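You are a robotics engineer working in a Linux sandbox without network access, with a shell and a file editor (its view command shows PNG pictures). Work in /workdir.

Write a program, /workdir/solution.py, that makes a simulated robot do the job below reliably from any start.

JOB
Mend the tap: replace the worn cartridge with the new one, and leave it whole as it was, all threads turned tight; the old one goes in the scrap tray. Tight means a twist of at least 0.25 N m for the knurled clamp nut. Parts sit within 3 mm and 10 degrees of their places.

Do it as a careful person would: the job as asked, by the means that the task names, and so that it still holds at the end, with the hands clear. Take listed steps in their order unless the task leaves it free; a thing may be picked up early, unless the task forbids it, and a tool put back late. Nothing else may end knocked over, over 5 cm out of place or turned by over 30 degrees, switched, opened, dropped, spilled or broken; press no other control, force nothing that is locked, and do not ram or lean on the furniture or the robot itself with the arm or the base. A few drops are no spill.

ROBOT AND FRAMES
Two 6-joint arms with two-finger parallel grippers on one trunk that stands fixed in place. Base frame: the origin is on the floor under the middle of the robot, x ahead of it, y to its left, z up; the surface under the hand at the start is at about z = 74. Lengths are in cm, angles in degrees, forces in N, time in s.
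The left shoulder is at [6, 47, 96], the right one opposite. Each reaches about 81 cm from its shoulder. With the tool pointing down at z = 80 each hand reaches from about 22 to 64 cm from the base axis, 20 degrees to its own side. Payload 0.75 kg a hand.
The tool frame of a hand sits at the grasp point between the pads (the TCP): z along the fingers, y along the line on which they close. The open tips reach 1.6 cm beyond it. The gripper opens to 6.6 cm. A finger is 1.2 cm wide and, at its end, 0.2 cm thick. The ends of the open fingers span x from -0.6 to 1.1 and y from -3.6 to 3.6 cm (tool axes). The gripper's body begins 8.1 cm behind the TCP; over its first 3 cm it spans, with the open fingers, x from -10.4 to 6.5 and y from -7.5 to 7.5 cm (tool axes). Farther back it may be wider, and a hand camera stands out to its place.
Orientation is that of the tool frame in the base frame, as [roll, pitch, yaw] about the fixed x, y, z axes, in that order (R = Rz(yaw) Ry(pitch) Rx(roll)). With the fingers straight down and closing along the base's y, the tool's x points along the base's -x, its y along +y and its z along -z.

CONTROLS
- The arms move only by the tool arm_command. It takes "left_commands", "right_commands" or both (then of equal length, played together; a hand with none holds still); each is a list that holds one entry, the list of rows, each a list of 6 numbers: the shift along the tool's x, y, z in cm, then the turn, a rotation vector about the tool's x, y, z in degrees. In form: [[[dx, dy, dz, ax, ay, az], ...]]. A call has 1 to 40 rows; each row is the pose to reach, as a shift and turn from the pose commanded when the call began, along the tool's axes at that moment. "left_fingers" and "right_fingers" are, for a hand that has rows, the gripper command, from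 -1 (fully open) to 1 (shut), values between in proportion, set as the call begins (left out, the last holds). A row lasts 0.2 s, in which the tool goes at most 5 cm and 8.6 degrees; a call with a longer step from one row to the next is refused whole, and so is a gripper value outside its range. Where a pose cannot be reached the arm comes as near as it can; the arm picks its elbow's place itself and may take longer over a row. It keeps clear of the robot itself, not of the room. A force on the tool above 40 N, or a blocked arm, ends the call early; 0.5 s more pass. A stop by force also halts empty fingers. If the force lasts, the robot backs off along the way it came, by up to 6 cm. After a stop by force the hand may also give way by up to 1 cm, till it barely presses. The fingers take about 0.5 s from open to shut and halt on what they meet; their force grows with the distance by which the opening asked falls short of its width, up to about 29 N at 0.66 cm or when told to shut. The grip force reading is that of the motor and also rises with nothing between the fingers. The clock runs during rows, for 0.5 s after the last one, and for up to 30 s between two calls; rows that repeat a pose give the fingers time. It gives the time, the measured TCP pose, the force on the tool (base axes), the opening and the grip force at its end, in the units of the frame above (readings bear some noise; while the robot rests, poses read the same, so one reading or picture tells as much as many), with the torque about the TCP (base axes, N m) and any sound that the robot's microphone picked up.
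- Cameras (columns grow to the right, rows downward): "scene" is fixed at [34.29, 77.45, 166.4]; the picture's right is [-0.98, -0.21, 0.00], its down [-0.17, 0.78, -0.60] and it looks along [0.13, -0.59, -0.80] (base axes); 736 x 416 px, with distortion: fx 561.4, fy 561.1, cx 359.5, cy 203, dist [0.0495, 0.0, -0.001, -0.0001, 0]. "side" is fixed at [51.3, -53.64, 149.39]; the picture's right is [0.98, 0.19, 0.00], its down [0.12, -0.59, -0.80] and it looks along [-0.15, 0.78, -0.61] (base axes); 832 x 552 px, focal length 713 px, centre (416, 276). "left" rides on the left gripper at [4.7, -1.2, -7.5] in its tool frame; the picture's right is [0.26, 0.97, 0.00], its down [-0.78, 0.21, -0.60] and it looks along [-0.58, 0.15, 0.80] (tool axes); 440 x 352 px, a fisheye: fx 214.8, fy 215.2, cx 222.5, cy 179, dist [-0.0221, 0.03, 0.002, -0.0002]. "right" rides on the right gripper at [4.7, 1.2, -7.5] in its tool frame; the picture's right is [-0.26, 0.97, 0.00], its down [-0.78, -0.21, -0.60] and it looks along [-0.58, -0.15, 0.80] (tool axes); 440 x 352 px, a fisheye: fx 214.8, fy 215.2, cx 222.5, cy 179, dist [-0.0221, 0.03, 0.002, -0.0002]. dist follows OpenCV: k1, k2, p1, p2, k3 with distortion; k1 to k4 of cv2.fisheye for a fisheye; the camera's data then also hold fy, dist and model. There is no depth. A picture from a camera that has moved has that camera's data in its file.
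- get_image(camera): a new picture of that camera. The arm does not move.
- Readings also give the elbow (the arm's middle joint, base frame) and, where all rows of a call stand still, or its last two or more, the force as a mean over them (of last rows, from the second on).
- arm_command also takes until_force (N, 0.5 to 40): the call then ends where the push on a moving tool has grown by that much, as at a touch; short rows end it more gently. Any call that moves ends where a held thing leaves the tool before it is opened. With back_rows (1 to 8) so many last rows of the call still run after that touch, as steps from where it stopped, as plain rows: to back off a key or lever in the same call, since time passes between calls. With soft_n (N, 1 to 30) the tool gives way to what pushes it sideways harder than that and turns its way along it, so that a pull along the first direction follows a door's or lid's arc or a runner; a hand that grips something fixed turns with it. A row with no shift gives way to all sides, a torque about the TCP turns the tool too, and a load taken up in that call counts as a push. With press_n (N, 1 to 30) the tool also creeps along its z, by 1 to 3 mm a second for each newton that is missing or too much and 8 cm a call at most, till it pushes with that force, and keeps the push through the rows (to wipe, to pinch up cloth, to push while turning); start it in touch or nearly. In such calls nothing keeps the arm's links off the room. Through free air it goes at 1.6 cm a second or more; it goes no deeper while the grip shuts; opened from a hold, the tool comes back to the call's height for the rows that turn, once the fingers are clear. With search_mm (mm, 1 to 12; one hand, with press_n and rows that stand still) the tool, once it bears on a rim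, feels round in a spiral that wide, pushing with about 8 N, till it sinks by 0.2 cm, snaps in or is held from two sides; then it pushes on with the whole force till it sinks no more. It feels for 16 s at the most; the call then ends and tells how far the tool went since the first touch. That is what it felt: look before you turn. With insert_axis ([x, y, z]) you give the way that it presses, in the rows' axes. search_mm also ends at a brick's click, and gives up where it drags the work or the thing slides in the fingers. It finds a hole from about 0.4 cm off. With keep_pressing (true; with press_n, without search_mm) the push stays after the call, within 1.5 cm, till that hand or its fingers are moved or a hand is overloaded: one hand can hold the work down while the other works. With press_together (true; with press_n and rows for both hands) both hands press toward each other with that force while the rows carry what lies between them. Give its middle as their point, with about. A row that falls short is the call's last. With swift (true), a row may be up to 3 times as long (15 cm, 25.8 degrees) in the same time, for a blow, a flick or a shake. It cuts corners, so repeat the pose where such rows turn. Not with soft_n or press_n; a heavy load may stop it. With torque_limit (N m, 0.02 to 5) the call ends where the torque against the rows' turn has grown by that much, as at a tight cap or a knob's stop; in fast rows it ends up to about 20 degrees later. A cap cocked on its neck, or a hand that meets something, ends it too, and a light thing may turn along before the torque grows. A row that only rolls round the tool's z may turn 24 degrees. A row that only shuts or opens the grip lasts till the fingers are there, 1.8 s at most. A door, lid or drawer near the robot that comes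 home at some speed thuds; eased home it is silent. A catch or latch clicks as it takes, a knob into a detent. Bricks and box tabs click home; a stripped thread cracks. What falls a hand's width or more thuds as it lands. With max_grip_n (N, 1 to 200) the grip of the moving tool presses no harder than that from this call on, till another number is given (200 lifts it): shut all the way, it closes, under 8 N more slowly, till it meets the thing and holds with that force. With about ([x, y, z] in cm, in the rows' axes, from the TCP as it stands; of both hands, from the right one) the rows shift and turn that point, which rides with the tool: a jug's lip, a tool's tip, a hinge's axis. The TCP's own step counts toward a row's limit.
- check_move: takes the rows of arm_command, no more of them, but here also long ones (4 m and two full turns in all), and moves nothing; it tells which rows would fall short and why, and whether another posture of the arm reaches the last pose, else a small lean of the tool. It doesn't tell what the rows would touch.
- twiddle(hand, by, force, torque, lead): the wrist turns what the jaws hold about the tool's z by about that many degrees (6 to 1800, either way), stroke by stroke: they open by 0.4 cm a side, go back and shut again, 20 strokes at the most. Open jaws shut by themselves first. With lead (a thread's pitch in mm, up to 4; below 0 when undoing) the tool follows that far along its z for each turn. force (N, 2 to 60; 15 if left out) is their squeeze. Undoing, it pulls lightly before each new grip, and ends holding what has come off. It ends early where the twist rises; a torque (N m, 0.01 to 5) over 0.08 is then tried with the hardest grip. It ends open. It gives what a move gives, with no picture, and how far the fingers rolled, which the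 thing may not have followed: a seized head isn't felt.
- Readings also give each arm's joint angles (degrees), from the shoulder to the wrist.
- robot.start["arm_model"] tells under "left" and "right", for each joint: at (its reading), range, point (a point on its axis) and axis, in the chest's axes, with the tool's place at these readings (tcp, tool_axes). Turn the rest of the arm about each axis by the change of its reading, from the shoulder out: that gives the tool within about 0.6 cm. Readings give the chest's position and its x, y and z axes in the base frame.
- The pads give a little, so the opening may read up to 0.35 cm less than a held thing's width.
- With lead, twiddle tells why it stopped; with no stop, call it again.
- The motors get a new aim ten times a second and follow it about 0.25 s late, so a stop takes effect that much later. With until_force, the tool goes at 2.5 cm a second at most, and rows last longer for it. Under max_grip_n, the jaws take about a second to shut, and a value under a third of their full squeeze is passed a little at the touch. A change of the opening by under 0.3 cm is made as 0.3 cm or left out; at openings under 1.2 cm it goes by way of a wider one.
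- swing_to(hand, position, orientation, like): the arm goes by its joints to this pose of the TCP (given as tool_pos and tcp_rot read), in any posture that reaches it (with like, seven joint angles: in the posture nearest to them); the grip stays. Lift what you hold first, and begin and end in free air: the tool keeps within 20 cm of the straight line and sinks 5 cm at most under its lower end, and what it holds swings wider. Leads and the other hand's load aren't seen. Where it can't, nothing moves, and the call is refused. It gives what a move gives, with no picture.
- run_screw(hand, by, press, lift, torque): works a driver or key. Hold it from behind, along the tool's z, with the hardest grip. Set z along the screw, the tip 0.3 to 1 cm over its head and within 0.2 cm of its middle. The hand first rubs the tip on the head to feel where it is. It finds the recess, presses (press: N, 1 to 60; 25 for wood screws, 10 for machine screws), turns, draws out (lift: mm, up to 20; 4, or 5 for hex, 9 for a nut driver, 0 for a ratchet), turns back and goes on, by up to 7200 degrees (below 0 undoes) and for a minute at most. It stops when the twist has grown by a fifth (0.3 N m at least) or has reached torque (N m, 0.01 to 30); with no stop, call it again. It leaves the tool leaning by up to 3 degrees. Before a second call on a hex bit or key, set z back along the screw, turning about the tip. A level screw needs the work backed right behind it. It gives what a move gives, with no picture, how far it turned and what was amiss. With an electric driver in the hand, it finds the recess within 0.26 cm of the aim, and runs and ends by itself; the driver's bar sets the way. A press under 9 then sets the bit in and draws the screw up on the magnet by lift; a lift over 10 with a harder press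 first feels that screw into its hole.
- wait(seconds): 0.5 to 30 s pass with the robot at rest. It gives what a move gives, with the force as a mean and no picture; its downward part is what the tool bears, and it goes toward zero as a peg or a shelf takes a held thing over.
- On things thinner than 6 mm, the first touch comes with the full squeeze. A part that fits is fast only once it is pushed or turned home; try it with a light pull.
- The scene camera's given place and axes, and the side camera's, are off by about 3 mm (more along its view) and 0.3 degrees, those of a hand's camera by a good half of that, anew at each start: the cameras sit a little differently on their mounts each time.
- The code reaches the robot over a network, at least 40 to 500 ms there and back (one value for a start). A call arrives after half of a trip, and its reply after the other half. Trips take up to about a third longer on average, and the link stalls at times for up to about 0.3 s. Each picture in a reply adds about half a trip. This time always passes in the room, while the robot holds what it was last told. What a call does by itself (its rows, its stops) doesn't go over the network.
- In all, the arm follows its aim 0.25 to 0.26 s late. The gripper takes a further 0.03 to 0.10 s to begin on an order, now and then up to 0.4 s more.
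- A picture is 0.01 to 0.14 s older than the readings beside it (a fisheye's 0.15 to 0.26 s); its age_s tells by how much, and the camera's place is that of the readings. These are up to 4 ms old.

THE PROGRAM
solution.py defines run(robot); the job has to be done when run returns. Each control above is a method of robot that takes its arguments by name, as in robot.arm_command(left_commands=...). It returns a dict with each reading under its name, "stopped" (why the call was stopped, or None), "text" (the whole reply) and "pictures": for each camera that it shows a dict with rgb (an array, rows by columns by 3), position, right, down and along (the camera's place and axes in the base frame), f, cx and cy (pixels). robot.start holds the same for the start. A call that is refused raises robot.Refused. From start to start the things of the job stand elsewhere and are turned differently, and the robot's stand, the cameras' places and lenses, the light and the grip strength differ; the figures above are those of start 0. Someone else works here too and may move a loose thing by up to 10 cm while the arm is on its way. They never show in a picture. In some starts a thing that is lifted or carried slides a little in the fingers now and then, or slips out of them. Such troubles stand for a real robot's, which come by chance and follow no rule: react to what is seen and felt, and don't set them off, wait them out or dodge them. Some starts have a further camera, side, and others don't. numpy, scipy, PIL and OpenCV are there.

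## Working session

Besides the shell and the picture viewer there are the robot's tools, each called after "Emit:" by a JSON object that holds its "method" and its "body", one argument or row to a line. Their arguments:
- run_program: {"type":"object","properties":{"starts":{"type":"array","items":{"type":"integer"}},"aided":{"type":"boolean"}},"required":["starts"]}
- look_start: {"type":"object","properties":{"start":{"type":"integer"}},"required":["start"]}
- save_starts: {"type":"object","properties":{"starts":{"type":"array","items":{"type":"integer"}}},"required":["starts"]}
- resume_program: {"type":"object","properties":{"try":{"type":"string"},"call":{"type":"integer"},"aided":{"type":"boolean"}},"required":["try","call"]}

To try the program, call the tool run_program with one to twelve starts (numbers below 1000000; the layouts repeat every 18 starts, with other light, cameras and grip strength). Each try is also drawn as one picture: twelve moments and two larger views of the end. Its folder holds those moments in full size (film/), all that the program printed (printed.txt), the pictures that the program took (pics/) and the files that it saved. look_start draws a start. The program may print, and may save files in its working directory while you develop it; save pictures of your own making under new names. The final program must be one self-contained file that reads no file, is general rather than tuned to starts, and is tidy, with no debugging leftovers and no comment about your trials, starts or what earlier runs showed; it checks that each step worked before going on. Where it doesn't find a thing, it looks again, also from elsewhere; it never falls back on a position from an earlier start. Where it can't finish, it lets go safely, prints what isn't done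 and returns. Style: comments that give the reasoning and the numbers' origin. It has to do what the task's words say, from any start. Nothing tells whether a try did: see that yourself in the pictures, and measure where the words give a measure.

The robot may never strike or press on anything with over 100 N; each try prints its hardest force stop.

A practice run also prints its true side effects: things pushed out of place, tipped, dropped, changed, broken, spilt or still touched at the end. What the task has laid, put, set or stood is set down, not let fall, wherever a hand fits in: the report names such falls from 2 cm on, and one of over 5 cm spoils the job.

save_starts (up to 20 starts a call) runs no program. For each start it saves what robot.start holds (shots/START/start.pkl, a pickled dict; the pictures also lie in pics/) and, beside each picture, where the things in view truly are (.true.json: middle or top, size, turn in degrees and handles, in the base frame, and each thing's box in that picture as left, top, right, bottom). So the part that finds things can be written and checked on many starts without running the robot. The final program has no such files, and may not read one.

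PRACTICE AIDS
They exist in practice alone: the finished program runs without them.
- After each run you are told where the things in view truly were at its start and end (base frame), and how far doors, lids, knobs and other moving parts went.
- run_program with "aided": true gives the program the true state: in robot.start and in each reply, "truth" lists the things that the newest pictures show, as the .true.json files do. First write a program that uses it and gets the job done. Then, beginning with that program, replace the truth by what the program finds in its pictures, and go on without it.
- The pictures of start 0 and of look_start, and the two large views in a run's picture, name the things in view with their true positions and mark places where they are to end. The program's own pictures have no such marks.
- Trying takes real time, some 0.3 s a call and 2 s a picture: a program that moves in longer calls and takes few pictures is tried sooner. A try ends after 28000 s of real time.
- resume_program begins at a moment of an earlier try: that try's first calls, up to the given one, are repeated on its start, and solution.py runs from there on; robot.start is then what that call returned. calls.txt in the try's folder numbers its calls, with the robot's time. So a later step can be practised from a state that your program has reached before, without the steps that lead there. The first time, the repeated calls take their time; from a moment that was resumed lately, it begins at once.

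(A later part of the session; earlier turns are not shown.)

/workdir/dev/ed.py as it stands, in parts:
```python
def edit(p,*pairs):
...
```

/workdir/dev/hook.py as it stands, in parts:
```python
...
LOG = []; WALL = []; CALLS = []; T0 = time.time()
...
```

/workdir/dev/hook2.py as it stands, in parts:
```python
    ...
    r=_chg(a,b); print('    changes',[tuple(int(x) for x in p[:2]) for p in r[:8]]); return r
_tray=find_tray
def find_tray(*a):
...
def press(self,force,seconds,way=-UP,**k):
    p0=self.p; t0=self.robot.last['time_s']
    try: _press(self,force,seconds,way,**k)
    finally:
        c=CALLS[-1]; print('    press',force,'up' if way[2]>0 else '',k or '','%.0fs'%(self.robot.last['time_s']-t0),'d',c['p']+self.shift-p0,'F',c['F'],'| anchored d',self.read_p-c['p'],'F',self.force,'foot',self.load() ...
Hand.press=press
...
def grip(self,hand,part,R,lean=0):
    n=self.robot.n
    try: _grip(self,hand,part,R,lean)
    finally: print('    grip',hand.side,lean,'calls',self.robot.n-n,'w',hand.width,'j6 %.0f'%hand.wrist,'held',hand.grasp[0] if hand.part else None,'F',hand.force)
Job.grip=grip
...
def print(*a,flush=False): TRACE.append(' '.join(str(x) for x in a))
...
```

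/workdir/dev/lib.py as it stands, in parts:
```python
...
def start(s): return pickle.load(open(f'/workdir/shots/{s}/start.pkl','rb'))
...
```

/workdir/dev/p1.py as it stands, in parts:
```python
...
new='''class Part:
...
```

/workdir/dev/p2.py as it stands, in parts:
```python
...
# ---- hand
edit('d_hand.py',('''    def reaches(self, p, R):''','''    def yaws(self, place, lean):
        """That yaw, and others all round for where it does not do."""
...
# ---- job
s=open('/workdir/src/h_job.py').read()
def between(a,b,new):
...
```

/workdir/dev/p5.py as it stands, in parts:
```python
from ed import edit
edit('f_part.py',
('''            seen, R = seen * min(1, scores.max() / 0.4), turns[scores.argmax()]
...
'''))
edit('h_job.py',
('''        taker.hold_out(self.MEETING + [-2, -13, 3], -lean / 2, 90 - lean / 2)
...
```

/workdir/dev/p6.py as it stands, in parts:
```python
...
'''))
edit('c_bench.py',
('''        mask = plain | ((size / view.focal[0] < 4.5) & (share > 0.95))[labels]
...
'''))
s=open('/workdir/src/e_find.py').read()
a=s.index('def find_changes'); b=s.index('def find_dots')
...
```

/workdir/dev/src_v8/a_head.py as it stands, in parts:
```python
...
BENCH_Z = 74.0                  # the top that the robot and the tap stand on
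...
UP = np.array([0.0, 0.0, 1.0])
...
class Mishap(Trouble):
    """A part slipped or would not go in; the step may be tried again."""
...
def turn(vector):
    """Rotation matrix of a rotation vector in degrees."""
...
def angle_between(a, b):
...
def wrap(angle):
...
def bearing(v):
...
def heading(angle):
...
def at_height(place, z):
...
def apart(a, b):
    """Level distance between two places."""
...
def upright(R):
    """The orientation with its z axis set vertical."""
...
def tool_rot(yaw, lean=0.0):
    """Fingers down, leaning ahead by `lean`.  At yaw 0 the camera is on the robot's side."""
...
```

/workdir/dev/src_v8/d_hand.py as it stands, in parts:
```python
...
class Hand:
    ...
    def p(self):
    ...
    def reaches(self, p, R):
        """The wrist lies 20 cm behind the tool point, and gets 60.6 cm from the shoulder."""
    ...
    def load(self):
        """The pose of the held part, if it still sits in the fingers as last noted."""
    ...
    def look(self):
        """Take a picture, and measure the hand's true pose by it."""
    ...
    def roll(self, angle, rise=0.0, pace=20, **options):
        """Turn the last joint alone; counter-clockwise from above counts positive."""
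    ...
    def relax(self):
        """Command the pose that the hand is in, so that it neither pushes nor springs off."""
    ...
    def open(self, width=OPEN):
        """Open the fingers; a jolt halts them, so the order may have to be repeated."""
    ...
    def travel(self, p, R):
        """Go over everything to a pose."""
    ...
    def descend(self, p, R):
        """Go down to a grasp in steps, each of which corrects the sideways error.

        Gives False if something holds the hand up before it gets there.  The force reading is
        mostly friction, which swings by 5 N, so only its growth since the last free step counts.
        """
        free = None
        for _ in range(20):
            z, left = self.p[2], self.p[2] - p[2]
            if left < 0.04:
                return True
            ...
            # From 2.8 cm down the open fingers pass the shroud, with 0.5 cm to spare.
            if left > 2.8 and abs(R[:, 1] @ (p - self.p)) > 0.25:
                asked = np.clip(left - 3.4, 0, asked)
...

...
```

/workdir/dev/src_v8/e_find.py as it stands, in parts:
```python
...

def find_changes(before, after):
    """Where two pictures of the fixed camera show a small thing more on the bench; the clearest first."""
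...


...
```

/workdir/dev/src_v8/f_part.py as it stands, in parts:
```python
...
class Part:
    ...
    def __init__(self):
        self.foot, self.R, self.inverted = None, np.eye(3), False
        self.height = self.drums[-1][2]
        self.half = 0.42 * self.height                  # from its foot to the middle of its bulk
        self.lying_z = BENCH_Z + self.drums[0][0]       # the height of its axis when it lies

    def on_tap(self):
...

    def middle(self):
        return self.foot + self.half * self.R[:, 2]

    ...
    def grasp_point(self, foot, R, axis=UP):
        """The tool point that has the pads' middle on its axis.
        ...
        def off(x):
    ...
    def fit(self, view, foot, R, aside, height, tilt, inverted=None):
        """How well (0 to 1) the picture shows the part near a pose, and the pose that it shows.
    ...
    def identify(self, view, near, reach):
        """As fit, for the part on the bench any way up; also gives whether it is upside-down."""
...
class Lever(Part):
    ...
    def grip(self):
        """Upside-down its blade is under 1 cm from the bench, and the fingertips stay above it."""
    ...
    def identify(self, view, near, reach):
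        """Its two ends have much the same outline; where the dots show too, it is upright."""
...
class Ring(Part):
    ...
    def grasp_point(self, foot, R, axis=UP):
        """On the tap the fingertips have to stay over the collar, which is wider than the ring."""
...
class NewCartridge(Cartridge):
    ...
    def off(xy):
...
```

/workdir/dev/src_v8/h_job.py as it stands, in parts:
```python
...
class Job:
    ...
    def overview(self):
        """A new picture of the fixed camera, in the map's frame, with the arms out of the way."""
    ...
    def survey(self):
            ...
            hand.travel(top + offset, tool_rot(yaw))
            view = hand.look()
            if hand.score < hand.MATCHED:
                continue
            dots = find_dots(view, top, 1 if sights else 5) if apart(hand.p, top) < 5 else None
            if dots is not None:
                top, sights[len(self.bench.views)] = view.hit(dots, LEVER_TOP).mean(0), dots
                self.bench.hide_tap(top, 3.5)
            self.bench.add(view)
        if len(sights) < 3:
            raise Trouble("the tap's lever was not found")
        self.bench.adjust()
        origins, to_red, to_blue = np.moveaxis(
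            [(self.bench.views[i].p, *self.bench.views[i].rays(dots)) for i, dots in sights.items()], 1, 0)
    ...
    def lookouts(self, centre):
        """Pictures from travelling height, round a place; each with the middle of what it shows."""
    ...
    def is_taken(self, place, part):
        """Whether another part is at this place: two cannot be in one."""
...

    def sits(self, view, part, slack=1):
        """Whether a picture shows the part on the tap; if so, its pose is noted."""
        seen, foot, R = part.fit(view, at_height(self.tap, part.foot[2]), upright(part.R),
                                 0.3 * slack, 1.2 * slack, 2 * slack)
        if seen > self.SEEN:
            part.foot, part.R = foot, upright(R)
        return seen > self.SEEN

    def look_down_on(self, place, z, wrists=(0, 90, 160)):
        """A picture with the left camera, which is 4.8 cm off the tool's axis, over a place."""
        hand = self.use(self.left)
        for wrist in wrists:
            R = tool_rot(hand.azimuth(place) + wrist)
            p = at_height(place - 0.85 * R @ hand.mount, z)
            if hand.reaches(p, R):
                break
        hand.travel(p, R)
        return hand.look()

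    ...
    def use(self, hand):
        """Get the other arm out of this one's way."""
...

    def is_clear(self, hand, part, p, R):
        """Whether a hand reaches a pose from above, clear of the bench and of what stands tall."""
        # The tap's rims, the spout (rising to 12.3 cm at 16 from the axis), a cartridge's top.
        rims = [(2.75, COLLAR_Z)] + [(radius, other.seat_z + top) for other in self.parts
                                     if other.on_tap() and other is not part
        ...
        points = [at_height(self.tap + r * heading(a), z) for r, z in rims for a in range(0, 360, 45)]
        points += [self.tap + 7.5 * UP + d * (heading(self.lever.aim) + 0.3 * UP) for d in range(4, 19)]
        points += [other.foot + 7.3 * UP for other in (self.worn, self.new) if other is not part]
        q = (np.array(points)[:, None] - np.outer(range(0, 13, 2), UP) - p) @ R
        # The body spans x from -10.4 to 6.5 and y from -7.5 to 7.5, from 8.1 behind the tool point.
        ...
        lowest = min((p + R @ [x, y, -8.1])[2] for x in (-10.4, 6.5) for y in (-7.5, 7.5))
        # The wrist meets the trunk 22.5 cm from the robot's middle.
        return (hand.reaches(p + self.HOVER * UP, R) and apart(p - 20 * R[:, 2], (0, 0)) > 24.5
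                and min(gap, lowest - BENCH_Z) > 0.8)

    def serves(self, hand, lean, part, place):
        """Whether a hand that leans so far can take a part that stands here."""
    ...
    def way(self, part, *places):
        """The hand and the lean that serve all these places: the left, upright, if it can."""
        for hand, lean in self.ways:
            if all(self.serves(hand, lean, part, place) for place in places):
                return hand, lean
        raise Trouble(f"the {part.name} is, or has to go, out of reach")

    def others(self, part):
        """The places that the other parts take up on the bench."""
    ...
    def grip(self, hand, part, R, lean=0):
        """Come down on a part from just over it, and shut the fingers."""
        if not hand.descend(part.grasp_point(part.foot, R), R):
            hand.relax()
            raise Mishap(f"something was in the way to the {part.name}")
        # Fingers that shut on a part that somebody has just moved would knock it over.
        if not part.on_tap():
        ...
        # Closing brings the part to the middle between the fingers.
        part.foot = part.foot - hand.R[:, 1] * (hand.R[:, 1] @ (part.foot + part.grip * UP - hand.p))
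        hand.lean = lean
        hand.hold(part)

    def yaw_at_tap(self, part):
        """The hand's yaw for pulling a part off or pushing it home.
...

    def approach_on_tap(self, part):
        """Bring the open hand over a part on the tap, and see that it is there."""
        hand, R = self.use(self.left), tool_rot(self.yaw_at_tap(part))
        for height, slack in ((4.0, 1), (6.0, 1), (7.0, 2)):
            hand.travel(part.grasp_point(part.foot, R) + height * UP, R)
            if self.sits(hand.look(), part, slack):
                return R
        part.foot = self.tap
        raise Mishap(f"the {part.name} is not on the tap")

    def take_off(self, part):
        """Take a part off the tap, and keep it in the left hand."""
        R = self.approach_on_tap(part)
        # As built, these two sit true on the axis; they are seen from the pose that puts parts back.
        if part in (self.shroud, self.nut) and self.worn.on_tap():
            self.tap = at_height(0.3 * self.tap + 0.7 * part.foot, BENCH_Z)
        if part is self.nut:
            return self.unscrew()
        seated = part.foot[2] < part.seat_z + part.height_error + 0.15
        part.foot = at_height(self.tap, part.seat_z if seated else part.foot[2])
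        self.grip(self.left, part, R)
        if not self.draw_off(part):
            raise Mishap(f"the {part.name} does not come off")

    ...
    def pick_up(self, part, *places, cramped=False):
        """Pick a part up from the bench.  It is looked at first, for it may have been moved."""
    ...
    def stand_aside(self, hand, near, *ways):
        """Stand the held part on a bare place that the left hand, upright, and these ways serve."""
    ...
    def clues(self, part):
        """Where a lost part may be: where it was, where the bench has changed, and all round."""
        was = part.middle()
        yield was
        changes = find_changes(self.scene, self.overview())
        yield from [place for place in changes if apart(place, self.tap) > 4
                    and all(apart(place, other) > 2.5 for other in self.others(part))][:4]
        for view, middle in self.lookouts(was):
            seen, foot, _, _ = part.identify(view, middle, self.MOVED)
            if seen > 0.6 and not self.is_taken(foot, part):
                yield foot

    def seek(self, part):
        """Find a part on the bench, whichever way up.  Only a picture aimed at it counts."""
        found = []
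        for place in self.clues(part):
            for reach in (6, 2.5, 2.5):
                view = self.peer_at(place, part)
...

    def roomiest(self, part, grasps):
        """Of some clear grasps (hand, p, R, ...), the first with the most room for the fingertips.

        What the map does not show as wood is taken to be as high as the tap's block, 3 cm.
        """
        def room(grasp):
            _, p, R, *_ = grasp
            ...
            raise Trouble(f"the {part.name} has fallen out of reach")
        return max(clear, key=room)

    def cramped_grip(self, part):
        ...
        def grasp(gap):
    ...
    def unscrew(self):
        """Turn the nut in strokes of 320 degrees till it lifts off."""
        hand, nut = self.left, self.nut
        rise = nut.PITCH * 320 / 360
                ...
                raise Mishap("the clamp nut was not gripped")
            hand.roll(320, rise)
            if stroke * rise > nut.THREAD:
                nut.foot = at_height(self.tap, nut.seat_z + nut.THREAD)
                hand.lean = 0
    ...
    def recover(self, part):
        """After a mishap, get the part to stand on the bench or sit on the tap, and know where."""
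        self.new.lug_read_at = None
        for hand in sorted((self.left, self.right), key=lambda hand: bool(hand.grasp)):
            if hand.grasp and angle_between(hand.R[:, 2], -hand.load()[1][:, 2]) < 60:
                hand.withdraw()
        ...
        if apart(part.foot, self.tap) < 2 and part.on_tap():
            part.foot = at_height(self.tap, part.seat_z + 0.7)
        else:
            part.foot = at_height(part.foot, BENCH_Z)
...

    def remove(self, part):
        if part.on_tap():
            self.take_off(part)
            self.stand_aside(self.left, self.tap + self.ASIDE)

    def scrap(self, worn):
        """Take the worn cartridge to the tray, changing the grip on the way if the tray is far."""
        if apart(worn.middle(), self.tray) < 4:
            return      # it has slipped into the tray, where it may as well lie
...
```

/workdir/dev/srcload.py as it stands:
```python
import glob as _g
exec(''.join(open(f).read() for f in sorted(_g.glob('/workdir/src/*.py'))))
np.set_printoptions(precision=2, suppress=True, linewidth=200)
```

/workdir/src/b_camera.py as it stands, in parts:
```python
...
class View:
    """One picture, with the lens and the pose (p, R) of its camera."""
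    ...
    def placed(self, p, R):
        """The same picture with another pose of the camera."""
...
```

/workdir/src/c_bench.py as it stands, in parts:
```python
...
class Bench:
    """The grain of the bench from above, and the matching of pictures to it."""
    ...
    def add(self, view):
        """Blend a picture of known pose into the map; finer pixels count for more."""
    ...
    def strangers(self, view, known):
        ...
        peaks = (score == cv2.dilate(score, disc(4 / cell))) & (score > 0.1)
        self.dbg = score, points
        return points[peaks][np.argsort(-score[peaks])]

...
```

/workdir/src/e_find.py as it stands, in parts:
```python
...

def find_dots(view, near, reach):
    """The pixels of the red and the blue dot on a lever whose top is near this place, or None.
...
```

```bash
cd /workdir/dev && cat > p7.py <<'EOF'
from ed import edit
old=open('src_v8/e_find.py').read(); fc=old[old.index('def find_changes'):old.index('def find_dots')]
edit('e_find.py',('def find_dots(',fc+'def find_dots('))
edit('c_bench.py',('        self.dbg = score, points\n',''))
edit('d_hand.py',('abs(R[:, 1] @ (p - self.p)) > 0.25','abs(R[:2, 1] @ (p - self.p)[:2]) > 0.25'))
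edit('f_part.py',
('''        self.foot, self.R, self.inverted = None, np.eye(3), False
''','''        self.foot, self.R, self.inverted = None, np.eye(3), False
        self.mishaps = 0
'''),
('''    def middle(self):''','''    def is_askew(self):
        return angle_between(self.R[:, 2], UP) > 8

    def middle(self):'''))
edit('h_job.py',
('''    def look_down_on(self''','''    def hangs(self, view, part):
        """The same for a part that has fallen back, and hangs askew on the cartridge's stem."""
        tilts = [turn(tilt * heading(a)) for tilt in (15, 30) for a in range(0, 360, 45)]
        top = at_height(self.tap, part.seat_z + part.height + 2)
        seen, foot, R = max((part.fit(view, top - part.height * R[:, 2], R, 0.8, 1.8, 10) for R in tilts),
                            key=lambda found: found[0])
        if seen > self.SEEN:
            part.foot, part.R = foot, R
        return seen > self.SEEN

    def look_down_on(self'''),
('''    def is_clear(self, hand, part, p, R):
        """Whether a hand reaches a pose from above, clear of the bench and of what stands tall."""
        # The tap's rims, the spout (rising to 12.3 cm at 16 from the axis), a cartridge's top.
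''','''    def spout(self):
        """Points along the top of the spout, which rises to 12.3 cm at 16 from the tap's axis."""
        return [self.tap + 7.5 * UP + d * (heading(self.lever.aim) + 0.3 * UP) for d in range(4, 19)]

    def is_clear(self, hand, part, p, R):
        """Whether a hand reaches a pose from above, clear of the bench, the tap and the cartridges."""
'''),
('''        points += [self.tap + 7.5 * UP + d * (heading(self.lever.aim) + 0.3 * UP) for d in range(4, 19)]
        points += [other.foot + 7.3 * UP for other in (self.worn, self.new) if other is not part]
        q = (np.array(points)[:, None]''','''        points += [other.foot + 7.3 * UP for other in (self.worn, self.new) if other is not part]
        q = (np.array(points + self.spout())[:, None]'''),
('''        # The wrist meets the trunk 22.5 cm from the robot's middle.
        return (hand.reaches(p + self.HOVER * UP, R) and apart(p - 20 * R[:, 2], (0, 0)) > 24.5
                and min(gap, lowest - BENCH_Z) > 0.8)
''','''        # The wrist meets the trunk 22.5 cm from the robot's middle, and its own arm's base at 20.
        wrist = p - 20 * R[:, 2]
        return (hand.reaches(p + self.HOVER * UP, R) and min(gap, lowest - BENCH_Z) > 0.8
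                and apart(wrist, (0, 0)) > 24.5 and apart(wrist, hand.shoulder) > 22)
'''),
('''        """The hand and the lean that serve all these places: the left, upright, if it can."""
        for hand, lean in self.ways:
            if all(self.serves(hand, lean, part, place) for place in places):
''','''        """The best hand and lean that serve all these places, or else the first of them."""
        for wanted, (hand, lean) in itertools.product((places, places[:1]), self.ways):
            if all(self.serves(hand, lean, part, place) for place in wanted):
'''),
('''        if not hand.descend(part.grasp_point(part.foot, R), R):
            hand.relax()
            raise Mishap(f"something was in the way to the {part.name}")
        # Fingers''','''        if not hand.descend(part.grasp_point(part.foot, R, part.R[:, 2]), R):
            hand.relax()
            raise Mishap(f"something was in the way to the {part.name}")
        # Fingers'''),
('''        part.foot = part.foot - hand.R[:, 1] * (hand.R[:, 1] @ (part.foot + part.grip * UP - hand.p))
''','''        part.foot = part.foot - hand.R[:, 1] * (hand.R[:, 1] @ (part.foot + part.grip * part.R[:, 2] - hand.p))
'''),
('''            if self.sits(hand.look(), part, slack):
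                return R
        part.foot = self.tap
''','''            view = hand.look()
            if self.sits(view, part, slack):
                return R
        if self.hangs(view, part):
            # The fingers have to close along the line about which it is tilted.
            azimuth = hand.azimuth(self.tap)
            R = tool_rot(azimuth + wrap(2 * (bearing(part.R[:, 2]) - azimuth)) / 2)
            hand.travel(part.grasp_point(part.foot, R) + 4 * UP, R)
            if self.hangs(hand.look(), part):
                return R
        part.foot = self.tap
'''),
('''        if part in (self.shroud, self.nut) and self.worn.on_tap():
            self.tap = at_height(0.3 * self.tap + 0.7 * part.foot, BENCH_Z)
        if part is self.nut:
            return self.unscrew()
        seated = part.foot[2] < part.seat_z + part.height_error + 0.15
        part.foot = at_height(self.tap, part.seat_z if seated else part.foot[2])
        self.grip(self.left, part, R)
''','''        if part in (self.shroud, self.nut) and not part.mishaps:
            self.tap = at_height(0.3 * self.tap + 0.7 * part.foot, BENCH_Z)
        over_seat = part.foot[2] - part.seat_z
        if part is self.nut and over_seat < part.sunk + part.height_error and not part.is_askew():
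            return self.unscrew()
        if over_seat < part.height_error + 0.15 and not part.is_askew():
            part.foot = at_height(self.tap, part.seat_z)
        self.grip(self.left, part, R)
'''),
('''        was = part.middle()
        yield was
        changes = find_changes(self.scene, self.overview())
        yield from [place for place in changes if apart(place, self.tap) > 4
                    and all(apart(place, other) > 2.5 for other in self.others(part))][:4]
        for view, middle in self.lookouts(was):
            seen, foot, _, _ = part.identify(view, middle, self.MOVED)
            if seen > 0.6 and not self.is_taken(foot, part):
                yield foot
''','''        was, others = part.middle(), self.others(part)
        yield was
        changes = find_changes(self.scene, self.overview())
        yield from [place for place in changes if apart(place, self.tap) > 4
                    and all(apart(place, other) > 2.5 for other in others)][:4]
        known = [(place, 3) for place in others + self.spout()] + [(self.tray, 7), (self.tap, 7)]
        for view, middle in self.lookouts(was):
            places = self.bench.strangers(view, known)
            yield from [place for place in places if apart(place, middle) < self.MOVED + 2][:3]
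'''),
('''        found = []
        for place in self.clues(part):
            for reach''','''        found, tried = [], []
        for place in self.clues(part):
            if any(apart(place, other) < 2.5 for other in tried):
                continue
            tried.append(place)
            for reach'''),
('''        """Of some clear grasps (hand, p, R, ...), the first with the most room for the fingertips.
''','''        """Of some grasps (hand, p, R, ...), a clear one with the most room for the fingertips.
'''),
('''        What the map does not show as wood is taken to be as high as the tap's block, 3 cm.
''','''        What the map does not show as wood is taken to be as high as the tap's block, 3 cm.
        Each further mishap with the part leads to the next of those that are equally good.
'''),
('''        return max(clear, key=room)
''','''        rooms = [room(grasp) for grasp in clear]
        best = [grasp for grasp, count in zip(clear, rooms) if count == max(rooms)]
        return best[(part.mishaps - 1) % len(best)]
'''),
('''        """Turn the nut in strokes of 320 degrees till it lifts off."""
''','''        """Turn the nut in strokes of 320 degrees till it follows a light pull.

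        After a mishap it may only lie on its thread, so it is pulled from the start.
        """
'''),
('''            hand.roll(320, rise)
            if stroke * rise > nut.THREAD:
''','''            if stroke > 1 or not nut.mishaps:
                hand.roll(320, rise)
            if stroke * rise > nut.THREAD or nut.mishaps:
'''),
('''        self.new.lug_read_at = None
        for hand in sorted''','''        self.new.lug_read_at = None
        part.mishaps += 1
        for hand in sorted'''),
('''            part.foot = at_height(self.tap, part.seat_z + 0.7)
        else:''','''            part.foot, part.R = at_height(self.tap, part.seat_z + 0.7), upright(part.R)
        else:'''),
('''    def remove(self, part):
        if part.on_tap():
            self.take_off(part)
            self.stand_aside(self.left, self.tap + self.ASIDE)
''','''    def remove(self, part):
        """Get a part to stand left of the tap; the bench to its right is needed for the cartridges."""
        if part.on_tap():
            self.take_off(part)
            self.stand_aside(self.left, self.tap + self.ASIDE)
        elif part.foot[1] < self.tap[1]:
            self.stand_aside(self.pick_up(part), self.tap + self.ASIDE)
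'''),
)
s=open('hook2.py').read().replace("self.load()[0] if self.part else ''","self.load()[0] if self.grasp else ''").replace("hand.grasp[0] if hand.part else None","hand.grasp[0] if hand.grasp else None")
if '_str=' not in s: s=s.replace("_tray=find_tray","""_str=Bench.strangers
def strangers(self,v,k):
    r=_str(self,v,k); print('    strangers',len(LOG)-1,[tuple(int(x) for x in p[:2]) for p in r[:8]]); return r
Bench.strangers=strangers
_tray=find_tray""")
open('hook2.py','w').write(s)
EOF
python3 p7.py && ./mk.sh hook.py hook2.py hook10.py
grep -n "DROP\|T \[.*t[1-9][0-9]" ../runs/044_start0/trace.txt | head -30;  grep -n "DROP\|T \[.*t[1-9][0-9]" ../runs/044_start12/trace.txt | head -30
```

```text
2234 ../solution.py
8:DROP lever in stand_aside lever from [46. 30. 93.]
36:DROP clamp nut in stand_aside clamp from [47. 25. 93.]
40:    fit 14 clamp nu q 0.44 [48.32 24.98 86.27] d [0.01 0.05 0.07] tilt 0.1 yaw 0.0 T [48.6, 25.2] y66 t27 z86.9
41:    fit 15 clamp nu q 0.40 [48.35 24.97 86.03] d [ 0.04  0.04 -0.17] tilt 0.0 yaw 0.0 T [48.6, 25.2] y66 t27 z86.9
42:    fit 16 clamp nu q 0.40 [47.95 24.67 86.89] d [-0.36 -0.26  0.69] tilt 0.8 yaw -0.0 T [48.6, 25.2] y66 t27 z86.9
48:    fit 17 clamp nu q 0.00 [53.62 20.05 74.01] d [ 5.31 -4.88  0.01] tilt 0.1 yaw 0.0 T [48.6, 25.2] y66 t27 z86.9
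49:    fit 17 clamp nu-INV q 0.00 [53.18 19.78 73.99] d [ 4.87 -5.15 -0.01] tilt 0.4 yaw 0.0 T [48.6, 25.2] y66 t27 z86.9
50:    lying 17 clamp nu q 0.00 [53.54 23.6  76.47] head 94 T [48.6, 25.2] y66 t27 z86.9
52:    fit 18 clamp nu q 0.00 [16.76 41.8  74.  ] d [-4.74 -2.2   0.  ] tilt 0.0 yaw -0.0 T [48.6, 25.2] y66 t27 z86.9
53:    fit 18 clamp nu-INV q 0.00 [27.34 40.14 74.  ] d [ 5.84 -3.86  0.  ] tilt 0.1 yaw -0.0 T [48.6, 25.2] y66 t27 z86.9
54:    lying 18 clamp nu q 0.00 [16.45 49.98 76.38] head -1 T [48.6, 25.2] y66 t27 z86.9
55:    fit 19 clamp nu q 0.00 [37.94 25.18 74.  ] d [ 5.94 -5.82  0.  ] tilt 0.0 yaw -0.0 T [48.6, 25.2] y66 t27 z86.9
56:    fit 19 clamp nu-INV q 0.00 [37.01 25.29 74.  ] d [ 5.01 -5.71  0.  ] tilt 0.0 yaw 0.0 T [48.6, 25.2] y66 t27 z86.9
57:    lying 19 clamp nu q 0.00 [29.55 24.65 76.36] head 178 T [48.6, 25.2] y66 t27 z86.9
58:    fit 20 clamp nu q 0.00 [44.02 30.85 74.  ] d [ 4.52 -3.15  0.  ] tilt 0.1 yaw 0.0 T [48.6, 25.2] y66 t27 z86.9
59:    fit 20 clamp nu-INV q 0.00 [43.82 30.11 74.  ] d [ 4.32 -3.89  0.  ] tilt 0.1 yaw 0.0 T [48.6, 25.2] y66 t27 z86.9
60:    lying 20 clamp nu q 0.00 [36.5  36.11 76.49] head -3 T [48.6, 25.2] y66 t27 z86.9
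61:    fit 21 clamp nu q 0.00 [16.4  18.12 74.  ] d [-1.1  -5.88  0.  ] tilt 0.0 yaw -0.0 T [48.6, 25.2] y66 t27 z86.9
62:    fit 21 clamp nu-INV q 0.00 [11.84 19.91 74.  ] d [-5.66 -4.09  0.  ] tilt 0.0 yaw -0.0 T [48.6, 25.2] y66 t27 z86.9
63:    lying 21 clamp nu q 0.00 [16.99 19.04 76.47] head 169 T [48.6, 25.2] y66 t27 z86.9
64:    fit 22 clamp nu q 0.00 [51.91 24.77 73.99] d [ 0.06  1.68 -0.01] tilt 0.1 yaw 0.0 T [48.6, 25.2] y66 t27 z86.9
65:    fit 22 clamp nu-INV q 0.00 [51.92 24.88 74.  ] d [ 0.06  1.8  -0.  ] tilt 0.0 yaw -0.0 T [48.6, 25.2] y66 t27 z86.9
66:    lying 22 clamp nu q 0.00 [62.36 24.57 76.45] head 87 T [48.6, 25.2] y66 t27 z86.9
67:    fit 23 clamp nu q 0.00 [57.24  7.72 74.  ] d [ 5.88 -0.62  0.  ] tilt 0.0 yaw -0.0 T [48.6, 25.2] y66 t27 z86.9
68:    fit 23 clamp nu-INV q 0.00 [58.33  8.01 74.  ] d [ 6.97 -0.32  0.  ] tilt 0.1 yaw 0.0 T [48.6, 25.2] y66 t27 z86.9
69:    lying 23 clamp nu q 0.00 [43.46 12.78 76.43] head -180 T [48.6, 25.2] y66 t27 z86.9
70:    fit 24 clamp nu q 0.00 [46.09 48.25 73.99] d [-6.15 10.07 -0.01] tilt 0.1 yaw -0.0 T [48.6, 25.2] y66 t27 z86.9
71:    fit 24 clamp nu-INV q 0.00 [46.26 48.97 74.  ] d [-5.98 10.79  0.  ] tilt 0.1 yaw -0.0 T [48.6, 25.2] y66 t27 z86.9
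72:    lying 24 clamp nu q 0.00 [44.1  26.83 76.48] head 180 T [48.6, 25.2] y66 t27 z86.9
73:    fit 25 clamp nu q 0.00 [49.82 24.62 74.  ] d [10.27  2.04  0.  ] tilt 0.1 yaw 0.0 T [48.6, 25.2] y66 t27 z86.9
37:DROP clamp nut in set_down clamp from [35. 34. 79.]
47:DROP pressure ring in stand_aside pressure from [48. 25. 94.]
51:    fit 18 pressure q 0.50 [48.09 24.9  87.87] d [-0.36  0.14  0.57] tilt 0.3 yaw 0.0 T [48.6, 25.2] y-93 t33 z87.1
52:    fit 19 pressure q 0.51 [48.23 24.91 88.22] d [-0.21  0.15  0.92] tilt 0.1 yaw 0.0 T [48.6, 25.2] y-93 t33 z87.1
57:    fit 20 pressure q 0.47 [48.42 24.71 86.7 ] d [-0.02 -0.04 -0.6 ] tilt 0.2 yaw 0.0 T [48.6, 25.2] y-91 t33 z87.1
58:    fit 21 pressure q 0.46 [48.5  24.58 87.21] d [ 0.06 -0.18 -0.09] tilt 0.3 yaw 0.0 T [48.6, 25.2] y-91 t33 z87.1
59:    fit 22 pressure q 0.49 [48.09 24.8  88.24] d [-0.35  0.04  0.94] tilt 0.6 yaw -0.0 T [48.6, 25.2] y-91 t33 z87.1
64:    fit 23 pressure q 0.00 [54.18 25.4  74.  ] d [5.73 0.64 0.  ] tilt 0.3 yaw 0.0 T [48.6, 25.2] y-91 t33 z87.1
66:    fit 24 pressure q 0.00 [47.78  6.91 74.  ] d [5.28 1.91 0.  ] tilt 0.0 yaw 0.0 T [48.6, 25.2] y-91 t33 z87.1
67:    fit 25 pressure q 0.38 [48.31 23.28 74.01] d [-2.19  3.28  0.01] tilt 0.0 yaw -0.0 T [48.6, 25.2] y-91 t33 z87.1
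68:    fit 26 pressure q 0.42 [56.21 23.61 74.  ] d [-0.79  5.61  0.  ] tilt 0.1 yaw 0.0 T [48.6, 25.2] y-91 t33 z87.1
69:    fit 27 pressure q 0.51 [58.63 22.05 74.  ] d [ 2.42 -1.56 -0.  ] tilt 0.0 yaw 0.0 T [48.6, 25.2] y-91 t33 z87.1
71:    fit 28 pressure q 0.46 [58.35 21.2  74.  ] d [-0.28 -0.84 -0.  ] tilt 0.1 yaw -0.0 T [48.6, 25.2] y-91 t33 z87.1
72:    fit 29 pressure q 0.00 [35.72 -1.1  73.99] d [ 4.72  1.4  -0.01] tilt 0.1 yaw 0.0 T [48.6, 25.2] y-91 t33 z87.1
73:    fit 30 pressure q 0.52 [52.68 24.5  74.01] d [0.69 1.6  0.01] tilt 0.0 yaw 0.0 T [48.6, 25.2] y-91 t33 z87.1
74:    fit 31 pressure q 0.44 [49.14 16.21 74.  ] d [-2.35  8.05 -0.  ] tilt 0.0 yaw -0.0 T [48.6, 25.2] y-91 t33 z87.1
75:    fit 32 pressure q 0.00 [53.13 30.25 74.  ] d [ 0.75 -7.75  0.  ] tilt 0.0 yaw -0.0 T [48.6, 25.2] y-91 t33 z87.1
76:    fit 33 pressure q 0.46 [47.83 14.25 74.01] d [ 8.15 -8.15  0.01] tilt 0.1 yaw 0.0 T [48.6, 25.2] y-91 t33 z87.1
77:    fit 34 pressure q 0.56 [58.65 21.3  74.  ] d [-2.72 -3.08  0.  ] tilt 0.0 yaw 0.0 T [48.6, 25.2] y-91 t33 z87.1
78:    fit 35 pressure q 0.47 [48.13 16.04 74.  ] d [9.11 8.34 0.  ] tilt 0.0 yaw 0.0 T [48.6, 25.2] y-91 t33 z87.1
79:    fit 36 pressure q 0.00 [34.62 34.53 74.  ] d [-5.68 -3.19 -0.  ] tilt 0.0 yaw 0.0 T [48.6, 25.2] y-91 t33 z87.1
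80:    fit 37 pressure q 0.44 [48.42 16.23 74.  ] d [-7.45  2.42  0.  ] tilt 0.0 yaw 0.0 T [48.6, 25.2] y-91 t33 z87.1
81:    fit 38 pressure q 0.50 [74.41 42.76 74.  ] d [10.   4.6  0. ] tilt 0.0 yaw -0.0 T [48.6, 25.2] y-91 t33 z87.1
82:FOUND pressure ring [48.4 24.8 74.4] upright T [48.6, 25.2] y-91 t33 z87.1
```

```bash
cd /workdir/dev && cat > t62.py <<'EOF'
import pickle,glob,time
exec(open('srcload.py').read())
CL={'lever':(Lever,'tap lever'),'shroud':(Shroud,'chrome shroud'),'clamp':(Nut,'knurled clamp nut'),'pressure':(Ring,'pressure ring'),'worn':(WornCartridge,'worn cartridge'),'new':(NewCartridge,'new cartridge')}
for run in sorted(glob.glob('/workdir/runs/044*')):
    L=pickle.load(open(run+'/log.pkl','rb')); tap=None; seen=set()
    for i,l in enumerate(L):
        tag=l['tag'].split(' ')
        if tag[0]!='take_off' or not l.get('fits') or l['p'][2]<90: continue
        cls,name=CL[tag[1]]; t=[t for t in l['truth'] if t['name']==name]
        if not t: continue
        t=t[0]; first=tag[1] not in seen; seen.add(tag[1])
        if first and run[-1]!='0': continue
        f=l['fits'][0]; tap=f[1]; part=cls(); v=View(l['pic']).placed(l['cp'],l['cR'])
        t0=time.time()
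        tilts = [turn(tilt * heading(a)) for tilt in (15, 30) for a in range(0, 360, 45)]
        top = at_height(tap, part.seat_z + part.height + 2)
        q,foot,R=max((part.fit(v, top - part.height * R[:, 2], R, 0.8, 1.8, 10) for R in tilts),key=lambda found: found[0])
        print(run[-8:],i,tag[1],'first' if first else '','sits %.2f dz %.2f'%(f[6],f[7][2]-part.seat_z),'| hangs %.2f tilt %.0f az %.0f'%(q,angle_between(R[:,2],UP),bearing(R[:,2])),foot-at_height(tap,part.seat_z),'| T tilt',t['tilt'],'dz %.1f'%(t['centre'][2]-part.height/2-part.seat_z),'%.1fs'%(time.time()-t0),flush=True)
EOF
timeout 560 python3 t62.py
```

```text
4_start0 6 lever first sits 0.80 dz -0.05 | hangs 0.79 tilt 3 az -35 [-0.12  0.08  0.07] | T tilt 0 dz 0.0 3.9s
4_start0 9 shroud first sits 0.75 dz -0.03 | hangs 0.77 tilt 7 az 166 [ 0.37 -0.09  0.29] | T tilt 0 dz 0.1 2.8s
4_start0 12 clamp first sits 0.78 dz 0.02 | hangs 0.69 tilt 17 az -135 [0.45 0.44 0.58] | T tilt 0 dz 0.1 2.4s
4_start0 14 clamp  sits 0.44 dz 0.77 | hangs 0.98 tilt 28 az 151 [ 0.05 -0.12  2.68] | T tilt 27 dz 2.6 2.1s
4_start0 15 clamp  sits 0.40 dz 0.53 | hangs 0.97 tilt 27 az 152 [ 0.03 -0.09  2.61] | T tilt 27 dz 2.6 2.0s
4_start0 16 clamp  sits 0.40 dz 1.39 | hangs 0.97 tilt 27 az 152 [ 0.04 -0.08  2.6 ] | T tilt 27 dz 2.6 1.9s
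4_start1 48 new  sits 0.00 dz 0.15 | hangs 0.00 tilt 13 az -97 [-0.1   0.66  1.27] | T tilt 90 dz -11.3 2.9s
4_start1 49 new  sits 0.00 dz -0.18 | hangs 0.00 tilt 14 az -92 [0.33 1.27 0.82] | T tilt 90 dz -11.3 2.6s
_start10 6 lever first sits 0.82 dz -0.14 | hangs 0.90 tilt 2 az 9 [-0.12  0.01 -0.08] | T tilt 0 dz 0.0 4.0s
_start10 9 shroud first sits 0.77 dz -0.06 | hangs 0.74 tilt 8 az 107 [ 0.08 -0.41  0.5 ] | T tilt 0 dz 0.1 2.8s
_start10 12 clamp first sits 0.72 dz -0.01 | hangs 0.67 tilt 16 az -52 [-0.46  0.41  0.75] | T tilt 0 dz 0.1 2.3s
_start10 16 pressure first sits 0.75 dz 0.09 | hangs 0.80 tilt 10 az -163 [-0.   -0.03  0.14] | T tilt 1 dz 0.1 2.4s
_start10 19 worn first sits 0.80 dz 0.19 | hangs 0.64 tilt 14 az 83 [-0.37 -1.54  1.16] | T tilt 1 dz 0.1 3.9s
_start11 33 clamp  sits 0.80 dz 0.56 | hangs 0.83 tilt 9 az 80 [-0.08 -0.46  1.17] | T tilt 0 dz 0.7 2.3s
_start11 35 clamp  sits 0.75 dz 0.68 | hangs 0.71 tilt 11 az -36 [-0.26  0.2   0.64] | T tilt 0 dz 0.7 2.1s
_start11 37 clamp  sits 0.77 dz 0.75 | hangs 0.76 tilt 13 az -4 [-0.51 -0.03  0.75] | T tilt 0 dz 0.7 2.0s
_start11 39 clamp  sits 0.79 dz 0.64 | hangs 0.75 tilt 8 az 91 [-0.05 -0.43  1.2 ] | T tilt 0 dz 0.7 1.9s
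_start11 41 clamp  sits 0.83 dz 0.72 | hangs 0.82 tilt 9 az 77 [-0.11 -0.43  1.1 ] | T tilt 0 dz 0.7 2.0s
_start11 43 clamp  sits 0.81 dz 0.74 | hangs 0.77 tilt 10 az 176 [ 0.41 -0.09  0.86] | T tilt 0 dz 0.7 2.1s
_start11 45 clamp  sits 0.75 dz 0.63 | hangs 0.74 tilt 9 az 47 [-0.26 -0.41  1.23] | T tilt 0 dz 0.7 2.0s
_start12 18 pressure  sits 0.50 dz 1.27 | hangs 0.98 tilt 33 az 146 [-0.18  0.06  1.87] | T tilt 33 dz 1.9 2.3s
_start12 19 pressure  sits 0.51 dz 1.62 | hangs 0.96 tilt 31 az 145 [-0.19  0.08  1.82] | T tilt 33 dz 1.9 2.1s
_start12 20 pressure  sits 0.47 dz 0.10 | hangs 0.95 tilt 33 az 153 [-0.2   0.08  1.82] | T tilt 33 dz 1.9 2.4s
_start12 21 pressure  sits 0.46 dz 0.61 | hangs 0.98 tilt 33 az 149 [-0.21  0.03  1.85] | T tilt 33 dz 1.9 2.2s
_start12 22 pressure  sits 0.49 dz 1.64 | hangs 0.99 tilt 33 az 149 [-0.22  0.01  1.91] | T tilt 33 dz 1.9 2.1s
4_start6 14 clamp  sits 0.90 dz 0.59 | hangs 0.85 tilt 5 az 61 [-0.14 -0.27  0.88] | T tilt 0 dz 0.7 2.1s
4_start6 16 clamp  sits 0.93 dz 0.64 | hangs 0.92 tilt 7 az 93 [-0.02 -0.41  1.03] | T tilt 0 dz 0.7 1.9s
4_start6 18 clamp  sits 0.91 dz 0.62 | hangs 0.85 tilt 7 az 89 [-0.02 -0.36  0.94] | T tilt 0 dz 0.7 1.9s
4_start6 20 clamp  sits 0.89 dz 0.53 | hangs 0.85 tilt 8 az -178 [0.37 0.03 0.53] | T tilt 0 dz 0.7 2.0s
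4_start6 22 clamp  sits 0.88 dz 0.60 | hangs 0.92 tilt 7 az 83 [-0.08 -0.36  0.94] | T tilt 0 dz 0.7 1.9s
4_start6 24 clamp  sits 0.83 dz 0.56 | hangs 0.85 tilt 7 az 9 [-0.27 -0.13  0.78] | T tilt 0 dz 0.7 1.9s
4_start6 26 clamp  sits 0.88 dz 0.55 | hangs 0.84 tilt 8 az -49 [-0.18  0.3   0.44] | T tilt 0 dz 0.7 1.9s
4_start7 23 clamp  sits 0.85 dz 0.56 | hangs 0.82 tilt 5 az 91 [-0.04 -0.32  0.86] | T tilt 0 dz 0.7 2.3s
4_start8 17 pressure  sits 0.50 dz 1.69 | hangs 0.96 tilt 26 az 144 [-0.12  0.13  1.83] | T tilt 26 dz 1.9 2.5s
4_start8 18 pressure  sits 0.59 dz 1.11 | hangs 0.97 tilt 26 az 143 [-0.12  0.09  1.82] | T tilt 26 dz 1.9 2.0s
4_start9 20 clamp  sits 0.38 dz 1.15 | hangs 0.88 tilt 17 az -5 [-0.03 -0.09  1.3 ] | T tilt 16 dz 1.1 2.1s
4_start9 21 clamp  sits 0.34 dz 1.26 | hangs 0.86 tilt 18 az -7 [-0.07 -0.12  1.39] | T tilt 16 dz 1.1 2.0s
4_start9 22 clamp  sits 0.63 dz 0.78 | hangs 0.91 tilt 18 az -11 [-0.06 -0.08  1.31] | T tilt 16 dz 1.1 1.8s
4_start9 24 clamp  sits 0.56 dz 0.27 | hangs 0.75 tilt 6 az 54 [-0.58 -0.35  1.2 ] | T tilt 0 dz 0.7 2.0s
```

```bash
cd /workdir/dev && cat > p8.py <<'EOF'
from ed import edit
s=open('/workdir/src/h_job.py').read()
old=s[s.index('    def sits(self'):s.index('    def look_down_on')]
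old2=s[s.index('    def approach_on_tap'):s.index('    def take_off')]
edit('f_part.py',('angle_between(self.R[:, 2], UP) > 8','angle_between(self.R[:, 2], UP) > 10'))
edit('h_job.py',(old,'''    def sits(self, view, part, slack=1):
        """Whether a picture shows the part on the tap; if so, its pose is noted."""
        seen, foot, R = part.fit(view, at_height(self.tap, part.foot[2]), upright(part.R),
                                 0.3 * slack, 1.2 * slack, 2 * slack)
        fits = [(seen, foot, upright(R))]
        # One that has fallen back may hang askew on the stem; that has to fit clearly better.
        if part.mishaps and seen < self.SURE:
            top = at_height(self.tap, part.seat_z + part.height + 2)
            for R in (turn(tilt * heading(a)) for tilt in (15, 30) for a in range(0, 360, 45)):
                seen, foot, R = part.fit(view, top - part.height * R[:, 2], R, 0.8, 1.8, 10)
                fits += [(seen - 0.2, foot, R)] * int(angle_between(R[:, 2], UP) > 10)
        seen, foot, R = max(fits, key=lambda found: found[0])
        if seen > self.SEEN:
            part.foot, part.R = foot, R
        return seen > self.SEEN

'''),
(old2,'''    def approach_on_tap(self, part):
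        """Bring the open hand over a part on the tap, and see that it is there."""
        hand, R = self.use(self.left), tool_rot(self.yaw_at_tap(part))
        for height, slack in ((4.0, 1), (6.0, 1), (7.0, 2)):
            hand.travel(part.grasp_point(part.foot, R) + height * UP, R)
            if self.sits(hand.look(), part, slack):
                if abs(R[:, 1] @ part.R[:, 2]) < 0.1:
                    return R
                # The fingers have to close along the line about which the part is tilted.
                azimuth = hand.azimuth(self.tap)
                R = tool_rot(azimuth + wrap(2 * (bearing(part.R[:, 2]) - azimuth)) / 2)
        part.foot = self.tap
        raise Mishap(f"the {part.name} is not on the tap")

'''))
EOF
python3 p8.py && ./mk.sh hook.py hook2.py hook10.py
```

```text
2228 ../solution.py
```

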